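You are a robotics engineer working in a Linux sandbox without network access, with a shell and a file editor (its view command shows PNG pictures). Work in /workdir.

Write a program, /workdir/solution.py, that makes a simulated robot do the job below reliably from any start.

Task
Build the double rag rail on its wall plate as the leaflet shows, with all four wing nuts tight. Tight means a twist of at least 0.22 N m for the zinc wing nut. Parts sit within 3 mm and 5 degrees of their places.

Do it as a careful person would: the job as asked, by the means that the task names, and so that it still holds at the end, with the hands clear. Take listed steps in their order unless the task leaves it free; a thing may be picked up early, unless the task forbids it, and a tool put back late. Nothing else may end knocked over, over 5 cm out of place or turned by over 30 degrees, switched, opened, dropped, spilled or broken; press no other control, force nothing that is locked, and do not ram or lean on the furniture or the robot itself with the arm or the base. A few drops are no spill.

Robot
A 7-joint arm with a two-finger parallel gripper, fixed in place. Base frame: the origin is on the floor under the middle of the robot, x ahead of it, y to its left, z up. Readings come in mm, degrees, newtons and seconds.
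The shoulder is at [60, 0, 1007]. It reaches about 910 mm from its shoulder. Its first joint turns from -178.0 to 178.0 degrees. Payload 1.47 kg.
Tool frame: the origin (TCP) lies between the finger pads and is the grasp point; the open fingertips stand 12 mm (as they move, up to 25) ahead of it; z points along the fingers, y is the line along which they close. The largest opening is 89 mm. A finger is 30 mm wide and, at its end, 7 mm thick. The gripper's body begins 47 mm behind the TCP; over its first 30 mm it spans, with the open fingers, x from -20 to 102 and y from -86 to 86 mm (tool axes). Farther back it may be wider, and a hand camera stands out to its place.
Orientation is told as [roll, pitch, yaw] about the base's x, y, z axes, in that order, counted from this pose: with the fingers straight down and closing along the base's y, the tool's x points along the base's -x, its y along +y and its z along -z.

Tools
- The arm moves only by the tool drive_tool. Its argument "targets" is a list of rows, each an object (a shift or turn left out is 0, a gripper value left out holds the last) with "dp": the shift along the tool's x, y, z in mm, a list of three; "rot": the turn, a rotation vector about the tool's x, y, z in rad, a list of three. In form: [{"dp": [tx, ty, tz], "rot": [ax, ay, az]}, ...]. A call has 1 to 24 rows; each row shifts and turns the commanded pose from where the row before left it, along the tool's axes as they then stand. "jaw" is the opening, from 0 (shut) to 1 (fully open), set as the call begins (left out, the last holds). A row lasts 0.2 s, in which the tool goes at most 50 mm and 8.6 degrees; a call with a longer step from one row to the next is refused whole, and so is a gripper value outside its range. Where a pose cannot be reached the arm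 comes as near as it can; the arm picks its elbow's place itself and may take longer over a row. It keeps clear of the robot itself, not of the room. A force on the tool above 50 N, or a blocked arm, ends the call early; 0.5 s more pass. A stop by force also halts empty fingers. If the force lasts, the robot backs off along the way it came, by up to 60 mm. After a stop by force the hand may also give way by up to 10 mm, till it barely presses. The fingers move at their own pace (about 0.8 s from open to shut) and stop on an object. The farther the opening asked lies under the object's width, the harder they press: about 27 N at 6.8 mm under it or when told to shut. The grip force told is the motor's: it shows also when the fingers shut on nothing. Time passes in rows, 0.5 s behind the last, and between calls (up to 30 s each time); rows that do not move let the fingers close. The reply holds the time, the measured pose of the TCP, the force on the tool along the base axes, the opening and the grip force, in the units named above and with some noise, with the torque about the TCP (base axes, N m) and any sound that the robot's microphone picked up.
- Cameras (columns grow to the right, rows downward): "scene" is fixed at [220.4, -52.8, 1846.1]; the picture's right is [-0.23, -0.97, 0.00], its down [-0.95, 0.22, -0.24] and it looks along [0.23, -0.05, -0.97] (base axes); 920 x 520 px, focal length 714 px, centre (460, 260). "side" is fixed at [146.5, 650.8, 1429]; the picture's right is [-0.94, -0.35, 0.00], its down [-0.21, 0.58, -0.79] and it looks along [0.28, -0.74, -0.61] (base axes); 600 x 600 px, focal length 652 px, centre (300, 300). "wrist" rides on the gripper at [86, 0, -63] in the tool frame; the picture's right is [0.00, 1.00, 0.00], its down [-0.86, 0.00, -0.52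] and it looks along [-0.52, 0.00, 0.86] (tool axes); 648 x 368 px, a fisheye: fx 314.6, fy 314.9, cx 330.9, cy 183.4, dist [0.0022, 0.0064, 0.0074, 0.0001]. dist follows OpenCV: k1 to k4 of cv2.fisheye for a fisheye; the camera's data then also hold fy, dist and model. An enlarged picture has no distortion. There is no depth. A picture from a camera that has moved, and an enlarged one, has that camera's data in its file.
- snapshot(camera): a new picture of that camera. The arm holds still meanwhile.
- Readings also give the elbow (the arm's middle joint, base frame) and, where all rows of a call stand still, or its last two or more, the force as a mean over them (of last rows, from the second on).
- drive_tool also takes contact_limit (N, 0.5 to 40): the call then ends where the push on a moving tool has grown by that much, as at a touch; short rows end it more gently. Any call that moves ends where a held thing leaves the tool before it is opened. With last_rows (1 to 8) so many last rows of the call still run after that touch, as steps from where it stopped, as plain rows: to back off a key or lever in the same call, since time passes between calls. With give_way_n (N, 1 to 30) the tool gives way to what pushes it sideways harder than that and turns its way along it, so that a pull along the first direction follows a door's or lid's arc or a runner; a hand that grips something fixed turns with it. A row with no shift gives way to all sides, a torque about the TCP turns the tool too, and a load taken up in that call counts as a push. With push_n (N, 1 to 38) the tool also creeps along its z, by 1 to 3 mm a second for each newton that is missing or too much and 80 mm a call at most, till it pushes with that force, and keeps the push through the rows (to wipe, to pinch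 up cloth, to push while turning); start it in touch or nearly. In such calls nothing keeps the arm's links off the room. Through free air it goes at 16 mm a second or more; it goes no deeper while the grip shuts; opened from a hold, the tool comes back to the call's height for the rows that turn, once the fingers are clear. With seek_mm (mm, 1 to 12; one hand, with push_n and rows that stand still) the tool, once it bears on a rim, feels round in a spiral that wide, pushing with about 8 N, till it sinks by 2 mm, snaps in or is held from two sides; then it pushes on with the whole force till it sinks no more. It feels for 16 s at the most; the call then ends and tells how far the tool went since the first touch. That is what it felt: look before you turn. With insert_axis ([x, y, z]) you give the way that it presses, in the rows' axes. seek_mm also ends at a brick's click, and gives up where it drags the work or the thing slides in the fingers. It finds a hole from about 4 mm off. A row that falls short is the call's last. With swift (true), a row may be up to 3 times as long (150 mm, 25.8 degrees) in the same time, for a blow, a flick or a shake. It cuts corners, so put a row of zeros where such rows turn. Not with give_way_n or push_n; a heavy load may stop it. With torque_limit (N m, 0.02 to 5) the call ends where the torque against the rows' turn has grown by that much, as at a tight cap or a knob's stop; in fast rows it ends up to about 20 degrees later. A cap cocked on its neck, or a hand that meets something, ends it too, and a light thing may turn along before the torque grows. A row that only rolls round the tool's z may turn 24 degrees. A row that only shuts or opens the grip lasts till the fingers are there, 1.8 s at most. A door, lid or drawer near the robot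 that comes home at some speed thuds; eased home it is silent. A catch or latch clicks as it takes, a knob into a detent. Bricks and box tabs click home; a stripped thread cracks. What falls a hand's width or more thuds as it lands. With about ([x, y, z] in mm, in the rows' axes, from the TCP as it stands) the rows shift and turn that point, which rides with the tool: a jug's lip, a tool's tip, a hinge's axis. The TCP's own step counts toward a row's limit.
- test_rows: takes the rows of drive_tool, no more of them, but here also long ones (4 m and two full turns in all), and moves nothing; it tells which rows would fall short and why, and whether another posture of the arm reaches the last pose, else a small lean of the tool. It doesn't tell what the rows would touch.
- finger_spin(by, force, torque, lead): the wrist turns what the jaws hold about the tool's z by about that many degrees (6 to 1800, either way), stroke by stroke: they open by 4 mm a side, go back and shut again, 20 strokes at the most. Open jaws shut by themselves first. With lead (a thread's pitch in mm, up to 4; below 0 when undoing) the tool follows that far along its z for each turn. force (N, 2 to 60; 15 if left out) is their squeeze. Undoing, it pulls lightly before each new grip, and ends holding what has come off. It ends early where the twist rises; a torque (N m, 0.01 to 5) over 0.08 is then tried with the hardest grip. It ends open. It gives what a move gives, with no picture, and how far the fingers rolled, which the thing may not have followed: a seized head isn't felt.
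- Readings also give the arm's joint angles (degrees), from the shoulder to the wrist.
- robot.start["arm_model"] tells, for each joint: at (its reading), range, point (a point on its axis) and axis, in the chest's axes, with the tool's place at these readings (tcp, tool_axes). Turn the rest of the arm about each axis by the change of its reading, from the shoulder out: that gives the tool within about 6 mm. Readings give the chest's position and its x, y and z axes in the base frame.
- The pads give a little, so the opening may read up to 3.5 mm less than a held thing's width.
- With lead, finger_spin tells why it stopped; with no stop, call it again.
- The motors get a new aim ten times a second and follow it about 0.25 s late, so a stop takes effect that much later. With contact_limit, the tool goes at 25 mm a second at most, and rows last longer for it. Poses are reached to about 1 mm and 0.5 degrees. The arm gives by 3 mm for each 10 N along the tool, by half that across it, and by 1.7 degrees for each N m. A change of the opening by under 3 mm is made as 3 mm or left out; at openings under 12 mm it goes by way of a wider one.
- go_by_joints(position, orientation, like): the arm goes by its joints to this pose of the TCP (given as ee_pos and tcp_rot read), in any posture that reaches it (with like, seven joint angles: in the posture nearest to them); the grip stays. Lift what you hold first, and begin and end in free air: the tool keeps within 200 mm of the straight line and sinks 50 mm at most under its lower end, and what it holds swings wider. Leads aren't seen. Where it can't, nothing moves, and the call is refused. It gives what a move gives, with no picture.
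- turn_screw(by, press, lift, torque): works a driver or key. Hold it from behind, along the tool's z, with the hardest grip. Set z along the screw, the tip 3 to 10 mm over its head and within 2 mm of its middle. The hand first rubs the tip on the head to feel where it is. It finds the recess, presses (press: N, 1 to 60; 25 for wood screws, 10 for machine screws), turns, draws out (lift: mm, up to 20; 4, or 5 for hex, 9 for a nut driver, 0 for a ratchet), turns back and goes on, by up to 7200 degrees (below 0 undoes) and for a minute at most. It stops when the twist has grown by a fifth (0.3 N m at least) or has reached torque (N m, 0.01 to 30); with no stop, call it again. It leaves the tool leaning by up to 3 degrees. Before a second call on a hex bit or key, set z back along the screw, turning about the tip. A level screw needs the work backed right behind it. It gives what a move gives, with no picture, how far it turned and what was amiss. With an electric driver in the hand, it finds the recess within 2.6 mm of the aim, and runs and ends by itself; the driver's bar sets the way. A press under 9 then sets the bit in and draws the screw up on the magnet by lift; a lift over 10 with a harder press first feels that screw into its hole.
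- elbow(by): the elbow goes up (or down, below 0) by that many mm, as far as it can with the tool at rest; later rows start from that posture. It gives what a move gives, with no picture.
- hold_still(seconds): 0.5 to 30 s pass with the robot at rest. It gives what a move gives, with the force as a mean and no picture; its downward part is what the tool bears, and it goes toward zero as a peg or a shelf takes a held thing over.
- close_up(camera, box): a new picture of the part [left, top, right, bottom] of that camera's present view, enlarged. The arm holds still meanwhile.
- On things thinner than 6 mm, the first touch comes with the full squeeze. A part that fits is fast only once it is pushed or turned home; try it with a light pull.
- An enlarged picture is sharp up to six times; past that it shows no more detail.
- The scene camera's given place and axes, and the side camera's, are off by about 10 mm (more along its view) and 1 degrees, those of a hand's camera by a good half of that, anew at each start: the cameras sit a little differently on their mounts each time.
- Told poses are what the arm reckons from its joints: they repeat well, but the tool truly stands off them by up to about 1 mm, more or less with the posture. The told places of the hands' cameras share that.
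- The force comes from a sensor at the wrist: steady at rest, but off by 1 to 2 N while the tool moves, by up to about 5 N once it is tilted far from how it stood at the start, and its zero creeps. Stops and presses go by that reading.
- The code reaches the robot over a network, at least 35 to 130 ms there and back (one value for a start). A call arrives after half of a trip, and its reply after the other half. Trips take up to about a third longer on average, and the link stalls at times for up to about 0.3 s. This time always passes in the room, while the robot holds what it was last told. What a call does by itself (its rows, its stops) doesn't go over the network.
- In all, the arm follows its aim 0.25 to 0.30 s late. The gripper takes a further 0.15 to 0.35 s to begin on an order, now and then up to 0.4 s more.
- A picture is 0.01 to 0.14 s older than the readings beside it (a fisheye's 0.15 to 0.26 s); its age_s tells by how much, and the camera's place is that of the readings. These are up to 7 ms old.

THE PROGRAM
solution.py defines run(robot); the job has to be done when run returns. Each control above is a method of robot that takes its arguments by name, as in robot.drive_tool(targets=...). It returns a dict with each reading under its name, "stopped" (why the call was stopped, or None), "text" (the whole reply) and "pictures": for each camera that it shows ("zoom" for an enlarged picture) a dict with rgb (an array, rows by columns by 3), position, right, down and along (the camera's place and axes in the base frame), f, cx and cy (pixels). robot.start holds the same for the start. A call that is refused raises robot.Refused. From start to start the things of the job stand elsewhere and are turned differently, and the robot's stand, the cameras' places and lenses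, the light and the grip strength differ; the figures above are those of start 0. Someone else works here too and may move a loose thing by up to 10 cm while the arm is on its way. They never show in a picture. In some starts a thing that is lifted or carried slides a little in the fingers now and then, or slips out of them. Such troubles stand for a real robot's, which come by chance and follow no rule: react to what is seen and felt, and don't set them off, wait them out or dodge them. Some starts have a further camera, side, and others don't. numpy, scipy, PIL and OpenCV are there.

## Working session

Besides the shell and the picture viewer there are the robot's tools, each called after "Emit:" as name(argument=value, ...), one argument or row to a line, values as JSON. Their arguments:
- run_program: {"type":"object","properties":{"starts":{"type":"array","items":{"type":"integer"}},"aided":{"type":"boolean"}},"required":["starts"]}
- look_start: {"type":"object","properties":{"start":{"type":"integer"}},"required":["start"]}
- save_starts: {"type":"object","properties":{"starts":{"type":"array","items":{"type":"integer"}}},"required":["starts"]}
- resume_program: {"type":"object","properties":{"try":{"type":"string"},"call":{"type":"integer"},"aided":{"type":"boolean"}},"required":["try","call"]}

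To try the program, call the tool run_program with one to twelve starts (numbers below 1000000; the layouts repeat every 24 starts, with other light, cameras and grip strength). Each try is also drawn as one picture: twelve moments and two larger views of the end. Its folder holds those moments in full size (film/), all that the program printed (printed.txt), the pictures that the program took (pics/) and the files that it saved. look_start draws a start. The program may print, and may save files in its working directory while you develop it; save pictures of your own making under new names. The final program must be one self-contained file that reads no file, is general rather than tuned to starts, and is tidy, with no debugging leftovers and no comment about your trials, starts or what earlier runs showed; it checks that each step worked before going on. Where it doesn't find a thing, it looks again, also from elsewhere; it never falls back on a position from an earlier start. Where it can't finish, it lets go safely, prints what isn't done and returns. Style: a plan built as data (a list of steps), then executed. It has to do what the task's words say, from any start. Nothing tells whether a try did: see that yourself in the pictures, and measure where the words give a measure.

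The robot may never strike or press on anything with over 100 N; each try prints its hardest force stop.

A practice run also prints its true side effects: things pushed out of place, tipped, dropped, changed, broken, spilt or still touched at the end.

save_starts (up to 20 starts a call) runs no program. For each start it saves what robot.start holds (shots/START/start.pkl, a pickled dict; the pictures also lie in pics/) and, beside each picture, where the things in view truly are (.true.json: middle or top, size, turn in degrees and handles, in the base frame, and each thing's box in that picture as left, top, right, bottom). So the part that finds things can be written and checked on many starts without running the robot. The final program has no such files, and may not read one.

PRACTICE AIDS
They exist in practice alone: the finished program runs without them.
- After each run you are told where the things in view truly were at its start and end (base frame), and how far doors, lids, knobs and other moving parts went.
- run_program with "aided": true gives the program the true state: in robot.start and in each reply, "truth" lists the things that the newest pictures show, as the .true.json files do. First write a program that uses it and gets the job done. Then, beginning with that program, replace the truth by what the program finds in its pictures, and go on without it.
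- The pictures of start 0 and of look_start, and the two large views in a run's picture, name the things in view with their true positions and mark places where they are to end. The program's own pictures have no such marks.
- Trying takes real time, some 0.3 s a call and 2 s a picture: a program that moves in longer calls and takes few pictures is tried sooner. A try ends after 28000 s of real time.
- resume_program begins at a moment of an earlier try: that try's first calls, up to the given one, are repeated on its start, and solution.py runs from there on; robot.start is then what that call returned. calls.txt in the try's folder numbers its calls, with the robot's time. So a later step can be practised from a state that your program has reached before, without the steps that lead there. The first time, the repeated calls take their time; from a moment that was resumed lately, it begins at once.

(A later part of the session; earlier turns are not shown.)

```bash
cd /workdir; cat src/60_scene.py src/72_find.py src/75_grasp.py
```

```text
# ---------------------------------------------------------------------------
# What is known of the table
# ---------------------------------------------------------------------------

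@dataclass(eq=False)
class Part:
    kind: Kind
    pose: np.ndarray
    built: bool = False

    @property
    def place(self):
        return self.pose[:3, 3]

    @property
    def outline(self):
        return apply(self.pose, corners(self.kind.size))

    @property
    def upright(self):
        up = abs(self.pose[2, 2]) if self.kind.two_sided else self.pose[2, 2]
        return self.kind is BAR or up > (0.9 if self.kind is NUT else 0.75)

    def boxes(self):
        if self.kind is BAR:
            level = levelled(self.pose)
            return [(level, (292, 14, 14))] + [(level @ shift(X * x), (18, 22, 22)) for x in (-CAP_X, CAP_X)]
        return [(self.pose, self.kind.size)]


@dataclass
class Scene:
    board: np.ndarray = None    # middle of the board's top, y away from the robot
    plate: np.ndarray = None    # middle of the plate's underside, y away from the robot
    parts: list = field(default_factory=list)
    chart: Chart = None
    clutter: np.ndarray = None  # on the chart: the height to keep above other things

    def loose(self, kind):
        return [part for part in self.parts if part.kind is kind and not part.built]

    def built_at(self, kind, spot):
        """The part of this kind that is built in at a spot of the plate, or None."""
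        place = apply(self.plate, [*spot, kind.level])
        return next((part for part in self.parts
                     if part.built and part.kind is kind and norm((part.place - place)[:2]) < 15), None)

    def move_plate(self, T):
        for part in self.parts:
            if part.built:
                part.pose = T @ inv(self.plate) @ part.pose
        self.plate = T

    def boxes(self, parts):
        """The board, the plate and these parts as (pose, size)."""
        found = [box for part in parts for box in part.boxes()]
        if self.board is not None:
            found.append((self.board @ shift(-Z * BOARD_SIZE[2] / 2), BOARD_SIZE))
            found += [(self.board @ shift(place), size) for place, size in BOARD_RESTS]
        if self.plate is not None:
            found.append((self.plate @ shift(Z * PLATE_SIZE[2] / 2), PLATE_SIZE))
            for x in (-STUD_X, STUD_X):
                found.append((self.plate @ shift([x, 0, FOOT_TOP / 2]), (55, 115, FOOT_TOP)))
                found += [(self.plate @ shift([x, y, STUD_TOP / 2]), (8, 8, STUD_TOP)) for y in (-STUD_Y, STUD_Y)]
        return found

    def others(self, part):
        return [other for other in self.parts if other is not part]

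    def solids(self, without=None, plate=True):
        """What may hide a thing from the camera."""
        things = [(BOARD, self.board), (PLATE, self.plate if plate else None)]
        things += [(part.kind.shape, part.pose) for part in self.others(without)]
        return [solid for shape, T in things if T is not None for solid in shape.solids_at(T)]

    def over_clutter(self, points):
        if self.clutter is None:
            return points[:, 2] - TABLE_Z
        px = np.clip(self.chart.pixels(points).round().astype(int), 0, np.array(self.chart.shape[::-1]) - 1)
        return points[:, 2] - self.clutter[px[:, 1], px[:, 0]]

    def distance(self, points, parts, far=40.0):
        """How far each point is from the table, the board, the plate or one of these parts, up to far."""
        nearest = np.minimum(self.over_clutter(points), far)
        low, high = points.min(0) - far, points.max(0) + far
        for T, size in self.boxes(parts):
            extent = np.abs(T[:3, :3]) @ size / 2
            if np.all(T[:3, 3] + extent > low) and np.all(T[:3, 3] - extent < high):
                nearest = np.minimum(nearest, box_distance(points, T, size))
        return nearest

    def room(self, tools, opening, without=None):
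        """The room that the hand has to spare at the worst of these poses."""
        points, needed = hand_points(round(opening))
        return min((self.distance(apply(T, points), self.others(without), 25.0) - needed).min() for T in tools)

    def identify(self, colour, spot, views, radius):
        """The part of this colour that the views show best near a level pose, and how well they show it."""
        found = []
        for kind in (kind for kind in KIT if kind.colour == colour):
            guesses = [spot @ attitude for attitude in attitudes(kind)]
            if kind is BAR:
                guesses.append(between_caps(spot, views))
            T, score = search(kind.shape, guesses, views, radius, 20 if kind is NUT else 8, FINE)
            afloat = self.distance(apply(T, kind.skin), []).min()
            T = shift(-Z * afloat) @ T if abs(afloat) < 2 else T
            found.append((Part(kind, T), score - 0.03 * np.clip(abs(afloat) - 2.5, 0, 4)))
        return max(found, key=lambda entry: entry[1])


@functools.lru_cache(maxsize=None)
def attitudes(kind):
    """Ways in which a loose part may lie, to start fits from."""
    if kind is NUT:
        return [turn(Z * yaw) @ turn(X * tilt) @ turn(Z * spin) for tilt in range(0, 181, 20)
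                for yaw in np.linspace(0, 360, max(1, round(18 * math.sin(math.radians(tilt)))), endpoint=False)
                for spin in range(0, 180, 20)]
    if kind is BAR:
        return [turn([0, pitch, yaw]) for pitch in (0, -2, 2) for yaw in (0, -1.5, 1.5)]
    rolls = (0, -22, 22, 90) + (() if kind.two_sided else (-90, 180))
    return [turn(Y * pitch) @ turn(X * roll) for roll in rolls for pitch in (0, -9, 9)]


def between_caps(spot, views):
    """A bar's pose from its two caps, each sought on its own."""
    a, b = (apply(sighted(CAP, spot @ turn(Z * yaw), views, 24)[1], X * CAP_X) for yaw in (0, 180))
    return levelled(pose(np.column_stack([unit(a - b), Y, Z]), (a + b) / 2))


def levelled(T):
    """The pose rolled about its x axis till its y axis is level."""
    return frame(T[:3, 3], Z - T[2, 0] * T[:3, 0], T[:3, 0])


def flat(T):
    return shift(T[:3, 3]) @ turn(Z * heading(T[:3, 0]))


def facing_away(T):
    """A pose that is the same turned by half a turn, with its y away from the robot."""
    return T if np.dot(T[:2, 1], T[:2, 3]) > 0 else T @ turn(Z * 180)


# ---------------------------------------------------------------------------
# Finding the board, the plate and the parts
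# ---------------------------------------------------------------------------

GOOD_FIT, FAIR_FIT = 0.42, 0.31


class Finder(Mover):
    def get_bearings(self):
        """Finds the board and the plate, and learns from the plate how the camera sits on the hand."""
        for angle in (10, -20, 40):
            point = self.arm.shoulder * [1, 1, 0] + bearing(angle) * 400 + Z * BOARD_Z
            self.travel_to_one_of(self.eye.overhead(point, height, angle) for height in (520, 470))
            score, board = find_board(self.eye.look(point, 700), self.arm.shoulder)
            if score > 0.55:
                break
        else:
            raise Setback("the board is not to be seen")
        board = facing_away(board)
        views = self.tiles(board)
        survey = Survey(views, board)
        self.scene.chart, self.scene.clutter = survey.chart, survey.clutter()
        self.scene.plate = self.calibrate(facing_away(survey.plate()))
        for view in views:
            view.camera = view.tool @ self.eye.mount
        guesses = [board @ shift([x, y, 0]) @ turn(Z * yaw)
                   for x in (-27, -9, 9, 27) for y in (-12, 12) for yaw in (-2, 0, 2)]
        self.scene.board, _ = search(BOARD, guesses, views, 0, len(guesses), (14, 9, 6, 4, 2.5, 1.5),
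                                     slack=(60, 60, 0.01, 0.01, 0.01, 10))
        self.take_stock(views)
        if len(self.scene.parts) < sum(KIT.values()):
            self.take_stock(self.tiles(self.scene.board))

    def tiles(self, board):
        """Views straight down on the board, from end to end, and each time from other places."""
        views, away, offset = [], heading(board[:3, 1]), next(self.tile_offsets)
        for x in (-345, -115, 115, 345):
            point = apply(board, np.add([x, 10, 0], offset))
            self.travel_to_one_of(self.eye.overhead(point, height, away + swerve)
                                  for height in (450, 390) for swerve in (0, 25, -25))
            views.append(self.eye.look(point, 270))
        return views

    def calibrate(self, plate):
        side = min((-1, 1), key=lambda s: norm(apply(plate, X * s * STUD_X) - self.arm.shoulder))
        foot = shift([side * STUD_X, 0, 45])
        sightings = []
        for angle, tip in ((0, 28), (-100, 0), (-90, 28), (0, 0), (90, 28), (100, 0)):
            point = (plate @ foot)[:3, 3]
            self.go_and_face(point, heading(plate[:3, 1]) + angle, 215, tip)
            view = self.eye.look(point, 85)
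            guesses = [T @ turn(Z * yaw, foot[:3, 3]) for T in along_sight(plate, view, range(-48, 49, 6))
                       for yaw in (-2.5, 0, 2.5)]
            seen, score = search(PLATE, guesses, [view], 35, 10)
            if score > 0.55:
                sightings.append((view.tool, inv(view.camera) @ seen))
        while len(sightings) >= 4:
            plate, misses = self.eye.calibrate(sightings, apply(foot, corners((55, 100, 60))))
            if misses.max() < 0.8:
                return plate
            del sightings[misses.argmax()]
        raise Setback("the wall plate is not to be seen clearly")

    def take_stock(self, views):
        """Finds the loose parts: spots on the tiles, each looked at closely unless it is known already."""
        scene = self.scene
        survey = Survey(views, scene.board)
        scene.chart, scene.clutter = survey.chart, survey.clutter()
        known = [part for part in scene.parts if not part.built]
        scene.parts = [part for part in scene.parts if part.built]
        for x in (-STUD_X, STUD_X):
            survey.strike(apply(scene.plate @ shift([x, 0, 52]), corners((56, 116, 66))), views)
        for part in scene.parts:
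            survey.strike(part.outline, views)
        for colour in dict.fromkeys(kind.colour for kind in KIT):
            alike = [part for part in known if part.kind.colour == colour]
            missing = (sum(count for kind, count in KIT.items() if kind.colour == colour)
                       - sum(part.kind.colour == colour for part in scene.parts))
            found = self.confirm(colour, survey.spots(colour, missing + 4), alike)
            new = (part for part in found if all(norm(part.place - other.place) > 8 for other in scene.parts))
            for part in itertools.islice(new, max(missing, 0)):
                scene.parts.append(part)
                survey.strike(part.outline, views)

    def confirm(self, colour, spots, known):
        """Yields the parts of a colour that lie at the spots or where parts were known; doubtful ones come last."""
        doubtful = []
        for spot in spots + [flat(part.pose) for part in known]:
            same = [part for part in known if 0 < norm((part.place - spot[:3, 3])[:2]) < 10]
            part, score = (same[0], 1.0) if same else self.examine(colour, spot)
            if score > GOOD_FIT:
                yield part
            elif score > FAIR_FIT:
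                doubtful.append((-score, part))
        yield from cheapest(doubtful)

    def examine(self, colour, spot, radius=14):
        """Looks from two sides at where a part of this colour seems to lie; returns the best fit and its score."""
        point, radial = spot[:3, 3], self.radial(spot[:3, 3])
        size = next(kind.size for kind in KIT if kind.colour == colour)
        lengthwise = radial + wrap(2 * (heading(spot[:3, 0]) - radial)) / 2
        across = lengthwise - math.copysign(75, lengthwise - radial)
        stations = {"small": ((radial - 35, LOOK_DISTANCE, 20), (radial + 45, LOOK_DISTANCE, 0)),
                    "capped": ((lengthwise, 300, 25), (across, 300, 0))
                    }.get(colour, ((lengthwise, LOOK_DISTANCE, 15), (across, LOOK_DISTANCE, 0)))
        views = []
        for station in stations:
            self.go_and_face(point, *station)
            views.append(self.look_at(apply(spot, corners(size)), radius + 1))
        part, score = self.scene.identify(colour, spot, views, radius)
        LOG("examine", part.kind.name, score, part.pose, views, part.kind.shape)
        return part, score

    def find_again(self, part):
        """Looks anew at a part that may have moved a little."""
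        self.scene.parts.remove(part)
        for radius in (14, 38):
            found, score = self.examine(part.kind.colour, flat(part.pose), radius)
            if score > FAIR_FIT and found.kind is part.kind:
                self.scene.parts.append(found)
                return found
        raise Setback(f"the {part.kind.name} is not where it was")

    def sight_plate(self, side):
        """Measures the plate afresh by one of its feet, from where the hand is; tells whether it was seen."""
        foot = apply(self.scene.plate @ shift([side * STUD_X, 0, 52]), corners((55, 115, 66)))
        view = self.look_at(foot, 5, plate=False)
        if self.held:
            view.solids += self.held.kind.shape.solids_at(view.tool @ self.grip)
        slack = (10, 10, 0.5, 0.15, 0.15, 3)
        T, score = max(fit(PLATE, self.scene.plate, [view], FINE[1:], slack),
                       search(PLATE, [self.scene.plate], [view], 12, slack=slack), key=lambda found: found[1])
        LOG("plate", "", score, T, [view], PLATE, self.scene.plate)
        if score > 0.5:
            self.scene.move_plate(T)
        return score > 0.5

    def find_plate_again(self, views):
        """Looks for the plate where it was, and then where the tiles show it."""
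        known = self.scene.plate
        shown = shift(Z * (known[2, 3] - BOARD_Z)) @ Survey(views, self.scene.board).plate()
        shown = shown if np.dot(shown[:3, 0], known[:3, 0]) > 0 else shown @ turn(Z * 180)
        for guess, side in itertools.product((known, shown), (-1, 1)):
            self.scene.move_plate(guess)
            self.go_and_face(apply(guess, [side * STUD_X, 0, 45]), heading(guess[:3, 1]), 215, 15)
            if self.sight_plate(side):
                return
        self.scene.move_plate(known)
        raise Setback("the wall plate is not to be seen clearly")


# ---------------------------------------------------------------------------
# Choosing a grasp
# ---------------------------------------------------------------------------

@dataclass
class Hold:
    """A way to take a part, but for how deep the fingers go and how wide they open."""
    axes: np.ndarray        # of the tool
    centre: np.ndarray      # a point in the middle plane of the pads
    closing: np.ndarray     # the normal of the faces that the pads meet

    def is_like(self, other):
        return norm(self.centre - other.centre) < 7 and np.abs(self.axes - other.axes).max() < 0.14


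@dataclass
class Grasp:
    hold: Hold
    tool: np.ndarray
    opening: float
    width: float
    bite: float


def square_to(closing, down):
    """The tool's axes for closing along one vector and pointing as near along another as can be."""
    down = unit(down - closing * np.dot(down, closing))
    return pose(np.column_stack([np.cross(closing, down), closing, down]))


def long_holds(part):
    """Holds across a block or a bar, with their costs."""
    if part.kind is BAR:
        closing, slides = levelled(part.pose)[:3, 1], (0, -20, 20, -45, 45)
        rolls = {0: 0, -10: 0.1, 10: 0.1, -20: 0.3, 20: 0.3}
    else:
        closing, slides = min(part.pose[:3, 1:3].T, key=lambda axis: abs(axis[2])), (0, -14, 14, -28, 28, -42, 42)
        rolls = {0: 0, -9: 2.0, 9: 2.0, -17: 2.6, 17: 2.6, -25: 3.4, 25: 3.4}
    along = part.pose[:3, 0]
    down = np.cross(along, closing) * -np.sign(np.cross(along, closing)[2])
    for side, pitch, roll, slide in itertools.product((1, -1), (0, -10, 10, -20, 20, -30, 30), rolls, slides):
        axes = square_to(side * closing, down) @ turn(Y * pitch) @ turn(X * roll)
        yield (abs(pitch) / 25 + rolls[roll] + abs(slide) / 50,
               Hold(axes, part.place + along * slide, closing))


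def nut_holds(part):
    """An upright nut is taken by its hub, any other by its wing tips; if need be, anyhow."""
    wings, faces, axis = part.pose[:3, :3].T
    for side, pitch in itertools.product((1, -1), (0, -10, 10, -20, 20, -30, 30, 45, 60)):
        if part.upright:
            yield abs(pitch) / 5, Hold(square_to(side * faces, -axis) @ turn(Y * pitch), part.place, faces)
        elif abs(wings[2]) < 0.75:
            for level, swivel, inset in itertools.product((1, 0.5, 0), (0, -12, 12), (8, 0, -8)):
                closing = unit(wings * [1, 1, 1 - level])
                axes = square_to(side * closing, -Z) @ turn(Y * pitch) @ turn(Z * swivel)
                if angle_between(closing, wings) < 23 and (level == 1 or abs(wings[2]) > 0.1):
                    yield (abs(pitch) / 50 + abs(swivel) / 12 + angle_between(closing, wings) / 60,
                           Hold(axes, part.place + axis * 4.5 + axes[:3, 0] * inset, axes[:3, 1]))
    out = np.cross(unit(part.place * [1, 1, 0]), Z)
    for angle, lean, slide in itertools.product(range(0, 360, 15), (0, 12, 24, -12), (0, -9, 9)):
        axes = turn(out * lean) @ upright_tool(None, angle)
        askew = min(angle_between(axes[:3, 1], sign * line) for sign in (1, -1) for line in (wings, faces, axis))
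        yield (8 + askew / 15 + abs(lean) / 20 + abs(slide) / 15,
               Hold(axes, part.place + axes[:3, 0] * slide, axes[:3, 1]))


def fit_fingers(scene, part, hold):
    """The best grasp of this hold for which the hand has room, and what it falls short of the ideal."""
    skin = (apply(part.pose, part.kind.skin) - hold.centre) @ hold.axes[:3, :3]
    column = skin[np.abs(skin[:, 0]) < 16]
    out = column @ (hold.closing @ hold.axes[:3, :3])
    rim = max(column[side * out > (side * out).max() - 0.35, 2].min() for side in (1, -1))
    for bite in np.arange(part.kind.bite, 2.4 if part.kind is NUT else 3.4, -0.75):
        between = column[column[:, 2] < rim + bite, 1]
        middle, width = (between.max() + between.min()) / 2, np.ptp(between)
        tool = shift(hold.centre) @ hold.axes @ shift([0, middle, rim + bite - tip_reach(width)])
        if scene.room([tool], width, part) < -0.6:
            continue
        for spare in (6.0, 4.0, 2.5) if bite > 5 else (4.0, 2.5):
            way = [tool @ shift(-Z * back) for back in (0, 8, 20, 40, HOVER)]
            if scene.room(way, width + 2 * spare, part) >= 0:
                shortfall = 4 * (1 - bite / part.kind.bite) ** 2 + (6 - spare) / 8
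                return shortfall, Grasp(hold, tool, width + 2 * spare, width, bite)
    return None


def ways_down(kind, grip, width):
    """How a part held like this can be set down on a bare top, as costs and poses of the tool over the spot.

    Right side up is best. A part may be let go at some slant, from which it falls to its rest.
    """
    along, side, up = grip[:3, :3].T
    back = -Z if kind is NUT else unit(along * along[2] - Z)
    rests = [(0, up, 24 if kind is NUT else 40), (3, side, 8), (3, -side, 8), (7, back, 0)]
    if kind.two_sided:
        rests.append((0, -up, 40))
    hand, needed = hand_points(round(width + 10))
    for cost, top, most in rests:
        for slant in np.arange(0, min(most, angle_between(top, back)) + 1, 4):
            axes = inv(frame(None, apply(turn(unit(np.cross(top, back)) * slant), top), along))
            underside = apply(axes @ grip, kind.skin)[:, 2].min()
            fall = max(0.0, underside - (hand @ axes[2, :3] - needed).min() + 0.1)
            if fall < 3.5:
                lift = Z * (fall - underside) - apply(axes, grip[:3, 3]) * [1, 1, 0]
                yield cost + slant / 20 + fall / 3, shift(lift) @ axes


HOVER = 55.0    # from how far the fingers come in


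def grasps(scene, arm, part, tried, count=10):
    """The best grasps for a part, by cost; those like a hold that was tried in vain come later."""
    holds = [(cost + 2.5 * strain ** 2 + abs(arm.polar(T)[5]) / 900 + sum(map(hold.is_like, tried)), hold)
             for cost, hold in (nut_holds if part.kind is NUT else long_holds)(part)
             for T in [shift(hold.centre) @ hold.axes @ shift(-Z * 20)]
             for strain in [arm.strain(T)] if strain < 1.15]
    found = []
    for cost, hold in sorted(holds, key=lambda pair: pair[0]):
        if sum(total <= cost for total, _ in found) >= count:
            break
        fitted = fit_fingers(scene, part, hold)
        if fitted:
            shortfall, grasp = fitted
            if not part.upright:
                cost += min((c for c, _ in ways_down(part.kind, inv(grasp.tool) @ part.pose, grasp.width)), default=9)
            found.append((cost + shortfall, grasp))
    return cheapest(found)
```

```bash
cd /workdir; cat src/77_handle.py src/80_build.py
```

```text
# ---------------------------------------------------------------------------
# Taking parts up and setting them down
# ---------------------------------------------------------------------------

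class Handler(Finder):
    def lower(self, goal, slow=6.0, limit=7.0):
        """Moves straight to a pose, the last slow mm gently; returns how far short of it something is in the way."""
        way = unit(goal[:3, 3] - self.arm.aim[:3, 3])
        limit += 5 * norm(goal[:2, 2])      # the force reads less truly when the tool is tilted
        short = math.inf
        while True:
            poses = straight(self.arm.aim, goal, 1.0)
            if len(poses) > slow + 2:
                near = shift(-way * slow) @ goal
                poses = straight(self.arm.aim, near, 3.5) + straight(near, goal, 1.0)
            if self.arm.drive(poses, contact_limit=limit):
                return 0.0
            before, short = short, max(float(np.dot(goal[:3, 3] - self.arm.pose[:3, 3], way)), 0.0)
            if short < 0.8 or short > before - 0.6:
                return short

    def back_off(self, distance):
        self.arm.line(self.arm.aim @ shift(-Z * distance), 10.0)

    def take_one_of(self, parts):
        """Takes up the first of the parts that the hand can get at; tells whether there is one."""
        for part in parts:
            for grasp in grasps(self.scene, self.arm, part, self.tried)[:25]:
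                if self.can_reach(grasp.tool @ shift(-Z * HOVER), grasp.tool):
                    self.tried.append(grasp.hold)
                    self.take(part, grasp)
                    self.sight_held()
                    self.tried.pop()
                    return True
        return False

    def take(self, part, grasp):
        arm = self.arm
        self.scene.parts.remove(part)
        grip = inv(grasp.tool) @ part.pose
        LOG("grasp", f"open {grasp.opening:.0f} width {grasp.width:.0f} bite {grasp.bite} polar {arm.polar(grasp.tool).round()}", 0, grip)
        arm.drive(straight(arm.aim, self.aloft(arm.aim), 30.0), jaw=grasp.opening / FULL_OPENING)
        self.travel(grasp.tool @ shift(-Z * HOVER))
        if part.kind is BAR:
            arm.line(shift(Z * 40) @ arm.aim)
            end = max((-CAP_X, CAP_X), key=lambda x: np.dot(x * part.pose[:3, 0], -grasp.tool[:3, 0]))
            view, slack = self.look_at(apply(part.pose, X * end), 25), (1, 1, 1, 0.3, 0.3, 0.3)
        else:
            view, slack = self.look_at(part.outline, 8), (2, 2, 1, 1.5, 1.5, 2)
        T, score = fit(part.kind.shape, part.pose, [view], FINE[1:], slack)
        LOG("hover", part.kind.name, score, T, [view], part.kind.shape, part.pose)
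        if score < FAIR_FIT:
            raise Setback(f"the {part.kind.name} is not where it was")
        if part.kind is not BAR:
            part.pose = T
        tool = shift(T[:3, 3] - apply(grasp.tool, grip[:3, 3])) @ grasp.tool
        arm.line(tool @ shift(-Z * HOVER))
        deeper = 1.0 if grasp.bite < 5 else 0.0     # a shallow grasp feels for what the part lies on
        if self.lower(tool @ shift(Z * deeper), limit=4.0) > deeper + 1.5:
            self.back_off(HOVER)
            raise Setback(f"the fingers met something beside the {part.kind.name}")
        arm.jaws(0)
        LOG("shut", f"width {arm.opening} force {arm.reply['grip_force']} {arm.reply['contact_force']}", 0, inv(arm.pose) @ part.pose)
        if not 0.55 * grasp.width - 3.5 < arm.opening < grasp.width + 4:
            arm.jaws(grasp.opening)
            self.back_off(HOVER)
            raise Setback(f"the fingers missed the {part.kind.name}")
        self.held, self.grip = part, inv(arm.pose) @ part.pose
        if part.kind is BAR:
            along = unit(self.grip[:3, 0] * [1, 0, 1])
            self.grip = frame(self.grip[:3, 3] * [1, 0, 1], along[2] * along - Z, along)
        arm.line(shift(Z * 12) @ arm.aim, 3.0)
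        self.rise()

    def check_grip(self):
        if self.arm.opening < 2.5:
            name, self.held = self.held.kind.name, None
            raise Setback(f"the {name} slipped out of the fingers")

    def sight_held(self):
        """Measures how the part sits in the hand; tells whether it was seen."""
        kind = self.held.kind
        self.arm.rest()
        self.check_grip()
        if kind is BAR:
            return True
        expected = self.arm.pose @ self.grip
        view = self.eye.look(apply(expected, corners(kind.size)), 6)
        rolls = [expected @ turn(axis * angle) for axis in (X, Y) for angle in (-14, -7, 7, 14)]
        slack = (8, 8, 8, 10, 10, 10)
        T, score = fit(kind.shape, expected, [view], FINE[1:], slack)
        other, better = search(kind.shape, [expected] + rolls, [view], 8, 9, slack=slack)
        if better > score + 0.03:
            T, score = other, better
        LOG("held", kind.name, score, inv(view.tool) @ T, [view], kind.shape, self.grip, T)
        if score > FAIR_FIT:
            self.grip = inv(view.tool) @ T
        return score > FAIR_FIT

    def let_go(self, spare=5.0, built=False):
        """Opens the fingers and draws them back; the part is noted where it is."""
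        part, self.held = self.held, None
        part.pose, part.built = self.arm.pose @ self.grip, built
        self.scene.parts.append(part)
        self.arm.jaws(self.arm.opening + 2 + 2 * spare)
        self.back_off(30)
        return part

    def is_free(self, spot, kind):
        """Whether a level pose is a place on the board with room for a part and for the hand round it."""
        half = np.array([25, 25, 0] if kind is NUT else [kind.size[0] / 2, 20, 0])
        if np.any(np.abs(apply(inv(self.scene.board) @ spot, corners(2 * half))[:, :2]) > BOARD_SIZE[:2] / 2 - 8):
            return False
        space = box_points(Z * 7 - half - [8, 14, 0], Z * 7 + half + [8, 14, 0], 8)
        if kind is NUT:
            space = np.vstack([space] + [spokes(Z, 60) * radius + Z * 55 for radius in (70, 95, 120)])
        return self.scene.distance(apply(spot, space), self.scene.parts).min() > 6.9

    def berths(self):
        """Poses of the tool that set the held part down on a free place of the board, the best first."""
        arm, kind = self.arm, self.held.kind
        foot = shift([*arm.shoulder[:2], self.scene.board[2, 3]])
        options = []
        for cost, tool in ways_down(kind, self.grip, arm.opening):
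            for reach, yaw in itertools.product(range(300, 601, 25), range(0, 360, 15)):
                strain = arm.strain(foot @ shift(X * reach) @ turn(Z * yaw) @ tool)
                if strain < 0.8:
                    options.append((cost + abs(reach - 450) / 300 + 2 * strain, (reach, yaw, tool)))

        @functools.lru_cache(maxsize=None)
        def free_spots(reach, yaw):
            spots = (foot @ turn(Z * (self.radial(arm.pose[:3, 3]) + swing)) @ shift(X * reach) @ turn(Z * yaw)
                     for swing in sorted(range(-140, 141, 4), key=abs))
            return [spot for spot in spots if self.is_free(spot, kind)]

        return (spot @ tool for reach, yaw, tool in cheapest(options) for spot in free_spots(reach, yaw))

    def set_down(self):
        """Sets the held part down on a free place of the board, and returns it."""
        roomy = (T for T in self.berths() if self.scene.room(
            [T, T @ shift(-Z * 30), shift(Z * 30) @ T, shift(Z * 70) @ T], self.arm.opening + 10) >= -0.1)
        for T in itertools.islice(roomy, 40):
            if self.can_reach(shift(Z * 15) @ T, T):
                LOG("berth", str(self.arm.polar(T).round()), 0, T @ self.grip)
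                self.travel(shift(Z * 15) @ T)
                LOG("short", "", self.lower(T, limit=4.0), self.arm.pose)
                return self.let_go(3.0)
        raise Setback(f"there is no place to set the {self.held.kind.name} down")

    def free_hand(self):
        """Sets down what the fingers hold, lets go of what they grip, and lifts them clear."""
        arm = self.arm
        arm.rest()
        if self.held and arm.opening >= 2.5:
            self.rise()
            self.sight_held()
            self.scene.parts.remove(self.set_down())
        elif arm.reply["grip_force"] > 5:
            arm.jaws(arm.opening + 10)
        self.held = None
        self.rise(20)

    def recover(self):
        """Frees the hand and looks at the table anew."""
        self.free_hand()
        if self.scene.board is not None:
            self.arm.jaws(FULL_OPENING)
            views = self.tiles(self.scene.board)
            self.find_plate_again(views)
            self.take_stock(views)

    def stand_clear(self):
        """Leaves the hand empty, open and well above the table."""
        arm = self.arm
        try:
            self.free_hand()
        except (Setback, arm.robot.Refused):
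            if self.held:
                self.lower(shift(Z * (TABLE_Z - arm.aim[2, 3])) @ arm.aim, limit=4.0)
                self.let_go()
        self.rise(50)
        arm.jaws(FULL_OPENING)


# ---------------------------------------------------------------------------
# Building parts in
# ---------------------------------------------------------------------------

FEELERS = [np.zeros(3)] * 2 + list(0.8 * spokes(Z, 6)[[0, 3, 1, 4, 2, 5]])     # where to aim, try after try


def seats(kind, spot):
    """The poses, in the plate's frame, in which a part sits rightly at this spot."""
    T = shift([*spot, kind.level]) @ turn(Z * (0 if kind is BAR else 90))
    return [T @ turn(Z * yaw) @ turn(X * flip) for yaw in (0, 180) for flip in (0, 180)[:1 + kind.two_sided]]


def over_studs(kind):
    """How high above its seat a part clears the studs."""
    return STUD_TOP - kind.level + kind.size[2] / 2


class Builder(Handler):
    def tool_for(self, seat, height=0.0):
        return self.scene.plate @ shift(Z * height) @ seat @ inv(self.grip)

    def release_height(self, seat):
        """How near to its seat the fingers have room to bring the held part, or None."""
        width = self.arm.opening + 1.5
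        for height in np.arange(0, 8.0):
            T = self.tool_for(seat, height)
            if min(self.scene.room([T], width), self.scene.room([T, T @ shift(-Z * 30)], width + 8)) >= -0.2:
                return height
        return None

    def seat_for_held(self, spot):
        """The seat that the held part can be brought to as it is held now, or None."""
        kind = self.held.kind
        if abs(self.grip[1, 1]) < math.cos(math.radians(4)):
            return None
        options = [(self.arm.strain(T) + abs(self.arm.polar(T)[5]) / 300, seat) for seat in seats(kind, spot)
                   for T in [self.tool_for(seat)] if T[2, 2] < -0.8]
        for seat in cheapest(options):
            if (self.release_height(seat) is not None
                    and self.can_reach(self.tool_for(seat, over_studs(kind) + 15), self.tool_for(seat))):
                return seat
        return None

    def fetch(self, kind, suits):
        """Takes a part up, and sets it down and takes it anew until suits() gives something, which it returns."""
        parts = sorted(self.scene.loose(kind), key=lambda part: -part.place[2] - 10 * part.upright)
        if not parts:
            raise Setback(f"no {kind.name} is to be seen")
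        for _ in range(6):
            if not self.take_one_of(parts):
                self.make_room(parts[0])
                continue
            way = suits()
            if way is not None:
                return way
            parts = [self.find_again(self.set_down())]
        raise Setback(f"the {kind.name} does not come to lie well in the hand")

    def make_room(self, part):
        """Moves a loose neighbour of the part out of the way."""
        skin = apply(part.pose, part.kind.skin)
        gaps = [(box_distance(skin, other.pose, other.kind.size).min(), other)
                for other in self.scene.others(part) if not other.built]
        if not self.take_one_of(cheapest(pair for pair in gaps if pair[0] < 30)):
            raise Setback(f"there is no way to take the {part.kind.name}")
        self.find_again(self.set_down())

    def line_up(self, seat):
        """Measures the held part and the plate from close by, and brings the part over its seat."""
        kind, along = self.held.kind, self.scene.plate[:3, 0]
        high = self.lifted(self.tool_for(seat, over_studs(kind)))
        side = math.copysign(1, -np.dot(high[:3, 0], along) if kind is BAR else seat[0, 3])
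        self.travel(high if kind is BAR else self.lifted(shift(-55 * side * along) @ high))
        if not self.sight_held():
            raise Setback(f"the {kind.name} is not to be seen in the hand")
        if not self.sight_plate(side):
            raise Setback("the wall plate is not where it was")
        self.arm.line(self.lifted(self.tool_for(seat, over_studs(kind))))
        self.arm.trim(self.tool_for(seat, over_studs(kind) + 3))

    def install(self, kind, spot):
        """Builds a block or a bar in, and sees to it that it sits rightly."""
        if not self.scene.built_at(kind, spot):
            seat = self.fetch(kind, lambda: self.seat_for_held(spot))
            for offset in FEELERS:
                aim = shift(offset) @ seat
                self.line_up(aim)
                short = self.lower(self.tool_for(aim, over_studs(kind) - 4), slow=8, limit=5.0)
                LOG("entered", str(self.arm.reply["contact_force"]), short, inv(self.tool_for(seat)) @ self.arm.pose)
                self.check_grip()
                if short < 0.8:
                    break
            else:
                raise Setback(f"the {kind.name} does not go over the studs")
            short = self.lower(self.tool_for(aim, self.release_height(seat) or 0.0), slow=4, limit=9.0)
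            LOG("seated", f"h {self.release_height(seat)} {self.arm.reply['contact_force']}", short, inv(self.tool_for(seat)) @ self.arm.pose)
            self.let_go(3.0, built=True).pose = self.scene.plate @ seat
            self.rise(40)
        if kind is BAR:
            self.centre_bar(spot)
        else:
            self.seat_block(self.scene.built_at(kind, spot))

    def seat_block(self, part):
        """Looks whether a block lies on its seat; if that is in doubt, presses it down and feels its height."""
        kind = part.kind
        view = self.look_at(part.outline, 12, part)
        seen, score = fit(kind.shape, part.pose, [view], FINE, (1, 1, 5, 3, 3, 1))
        LOG("check", kind.name, score, inv(part.pose) @ seen, [view], kind.shape, None, seen)
        if score > 0.62 and norm(seen[:3, 3] - part.place) < 2.2 and norm(rotation_of(seen @ inv(part.pose))) < 2.5:
            return
        top = part.place + Z * (kind.size[2] / 2 + tip_reach(0))
        tools = [upright_tool(top, heading(part.pose[:3, 0]) + yaw) for yaw in range(0, 360, 90)]
        tool = max(tools, key=lambda T: min(self.scene.room([shift(Z * 3) @ T], 0, part), 1) - 5 * self.arm.strain(T))
        self.travel(self.lifted(tool))
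        self.arm.jaws(0)
        height = self.lower(shift(-Z * 4) @ tool, limit=12.0) - 4
        LOG("pressed", kind.name, height, self.arm.pose)
        self.rise()
        if height < -3:
            self.scene.parts.remove(part)
        if abs(height) > 3:
            raise Setback(f"the {kind.name} is not on its seat")

    def bar_offset(self, bar):
        """How far a built-in bar is seen off its seat, along the plate."""
        views, along = [], self.scene.plate[:3, 0]
        for x in (-CAP_X, CAP_X):
            self.go_and_face(bar.place + along * x, heading(self.scene.plate[:3, 1]), 200, 20)
            views.append(self.look_at(bar.place + along * x, 45, bar))
        seen, score = max((fit(BAR.shape, shift(along * x) @ bar.pose, views, FINE, (5, 5, 0.1, 0.05, 0.05, 3))
                           for x in range(-27, 28, 3)), key=lambda found: found[1])
        off = (seen[:3, 3] - bar.place) @ self.scene.plate[:3, :3]
        LOG("bar", "", score, shift(off), views, BAR.shape, None, seen)
        if score < 0.9 * FAIR_FIT or abs(off[1]) > 4:
            self.scene.parts.remove(bar)
            raise Setback("the rail bar is not in its grooves")
        return off[0]

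    def centre_bar(self, spot):
        """Slides a bar along its grooves until it stands out alike at both ends."""
        arm, bar = self.arm, self.scene.built_at(BAR, spot)
        if not bar:
            raise Setback("the rail bar is not in its grooves")
        for _ in range(4):
            off = self.bar_offset(bar)
            if abs(off) < 1.3:
                return
            way = self.scene.plate[:3, 0] * off
            tools = (upright_tool(bar.place + way + Z * 18, heading(way) + yaw) for yaw in (0, 180))
            tool = min(tools, key=lambda T: arm.strain(T) + abs(arm.polar(T)[5]) / 300)
            self.travel(self.lifted(tool))
            arm.jaws(27)
            arm.trim(shift(Z * 20) @ tool)
            if self.lower(tool, limit=5.0) > 2:
                raise Setback("the fingers met something beside the rail bar")
            arm.jaws(0)
            self.lower(shift(-way) @ tool, limit=10.0)
            arm.jaws(27)
            self.rise()
        raise Setback("the rail bar does not come to the middle")
```

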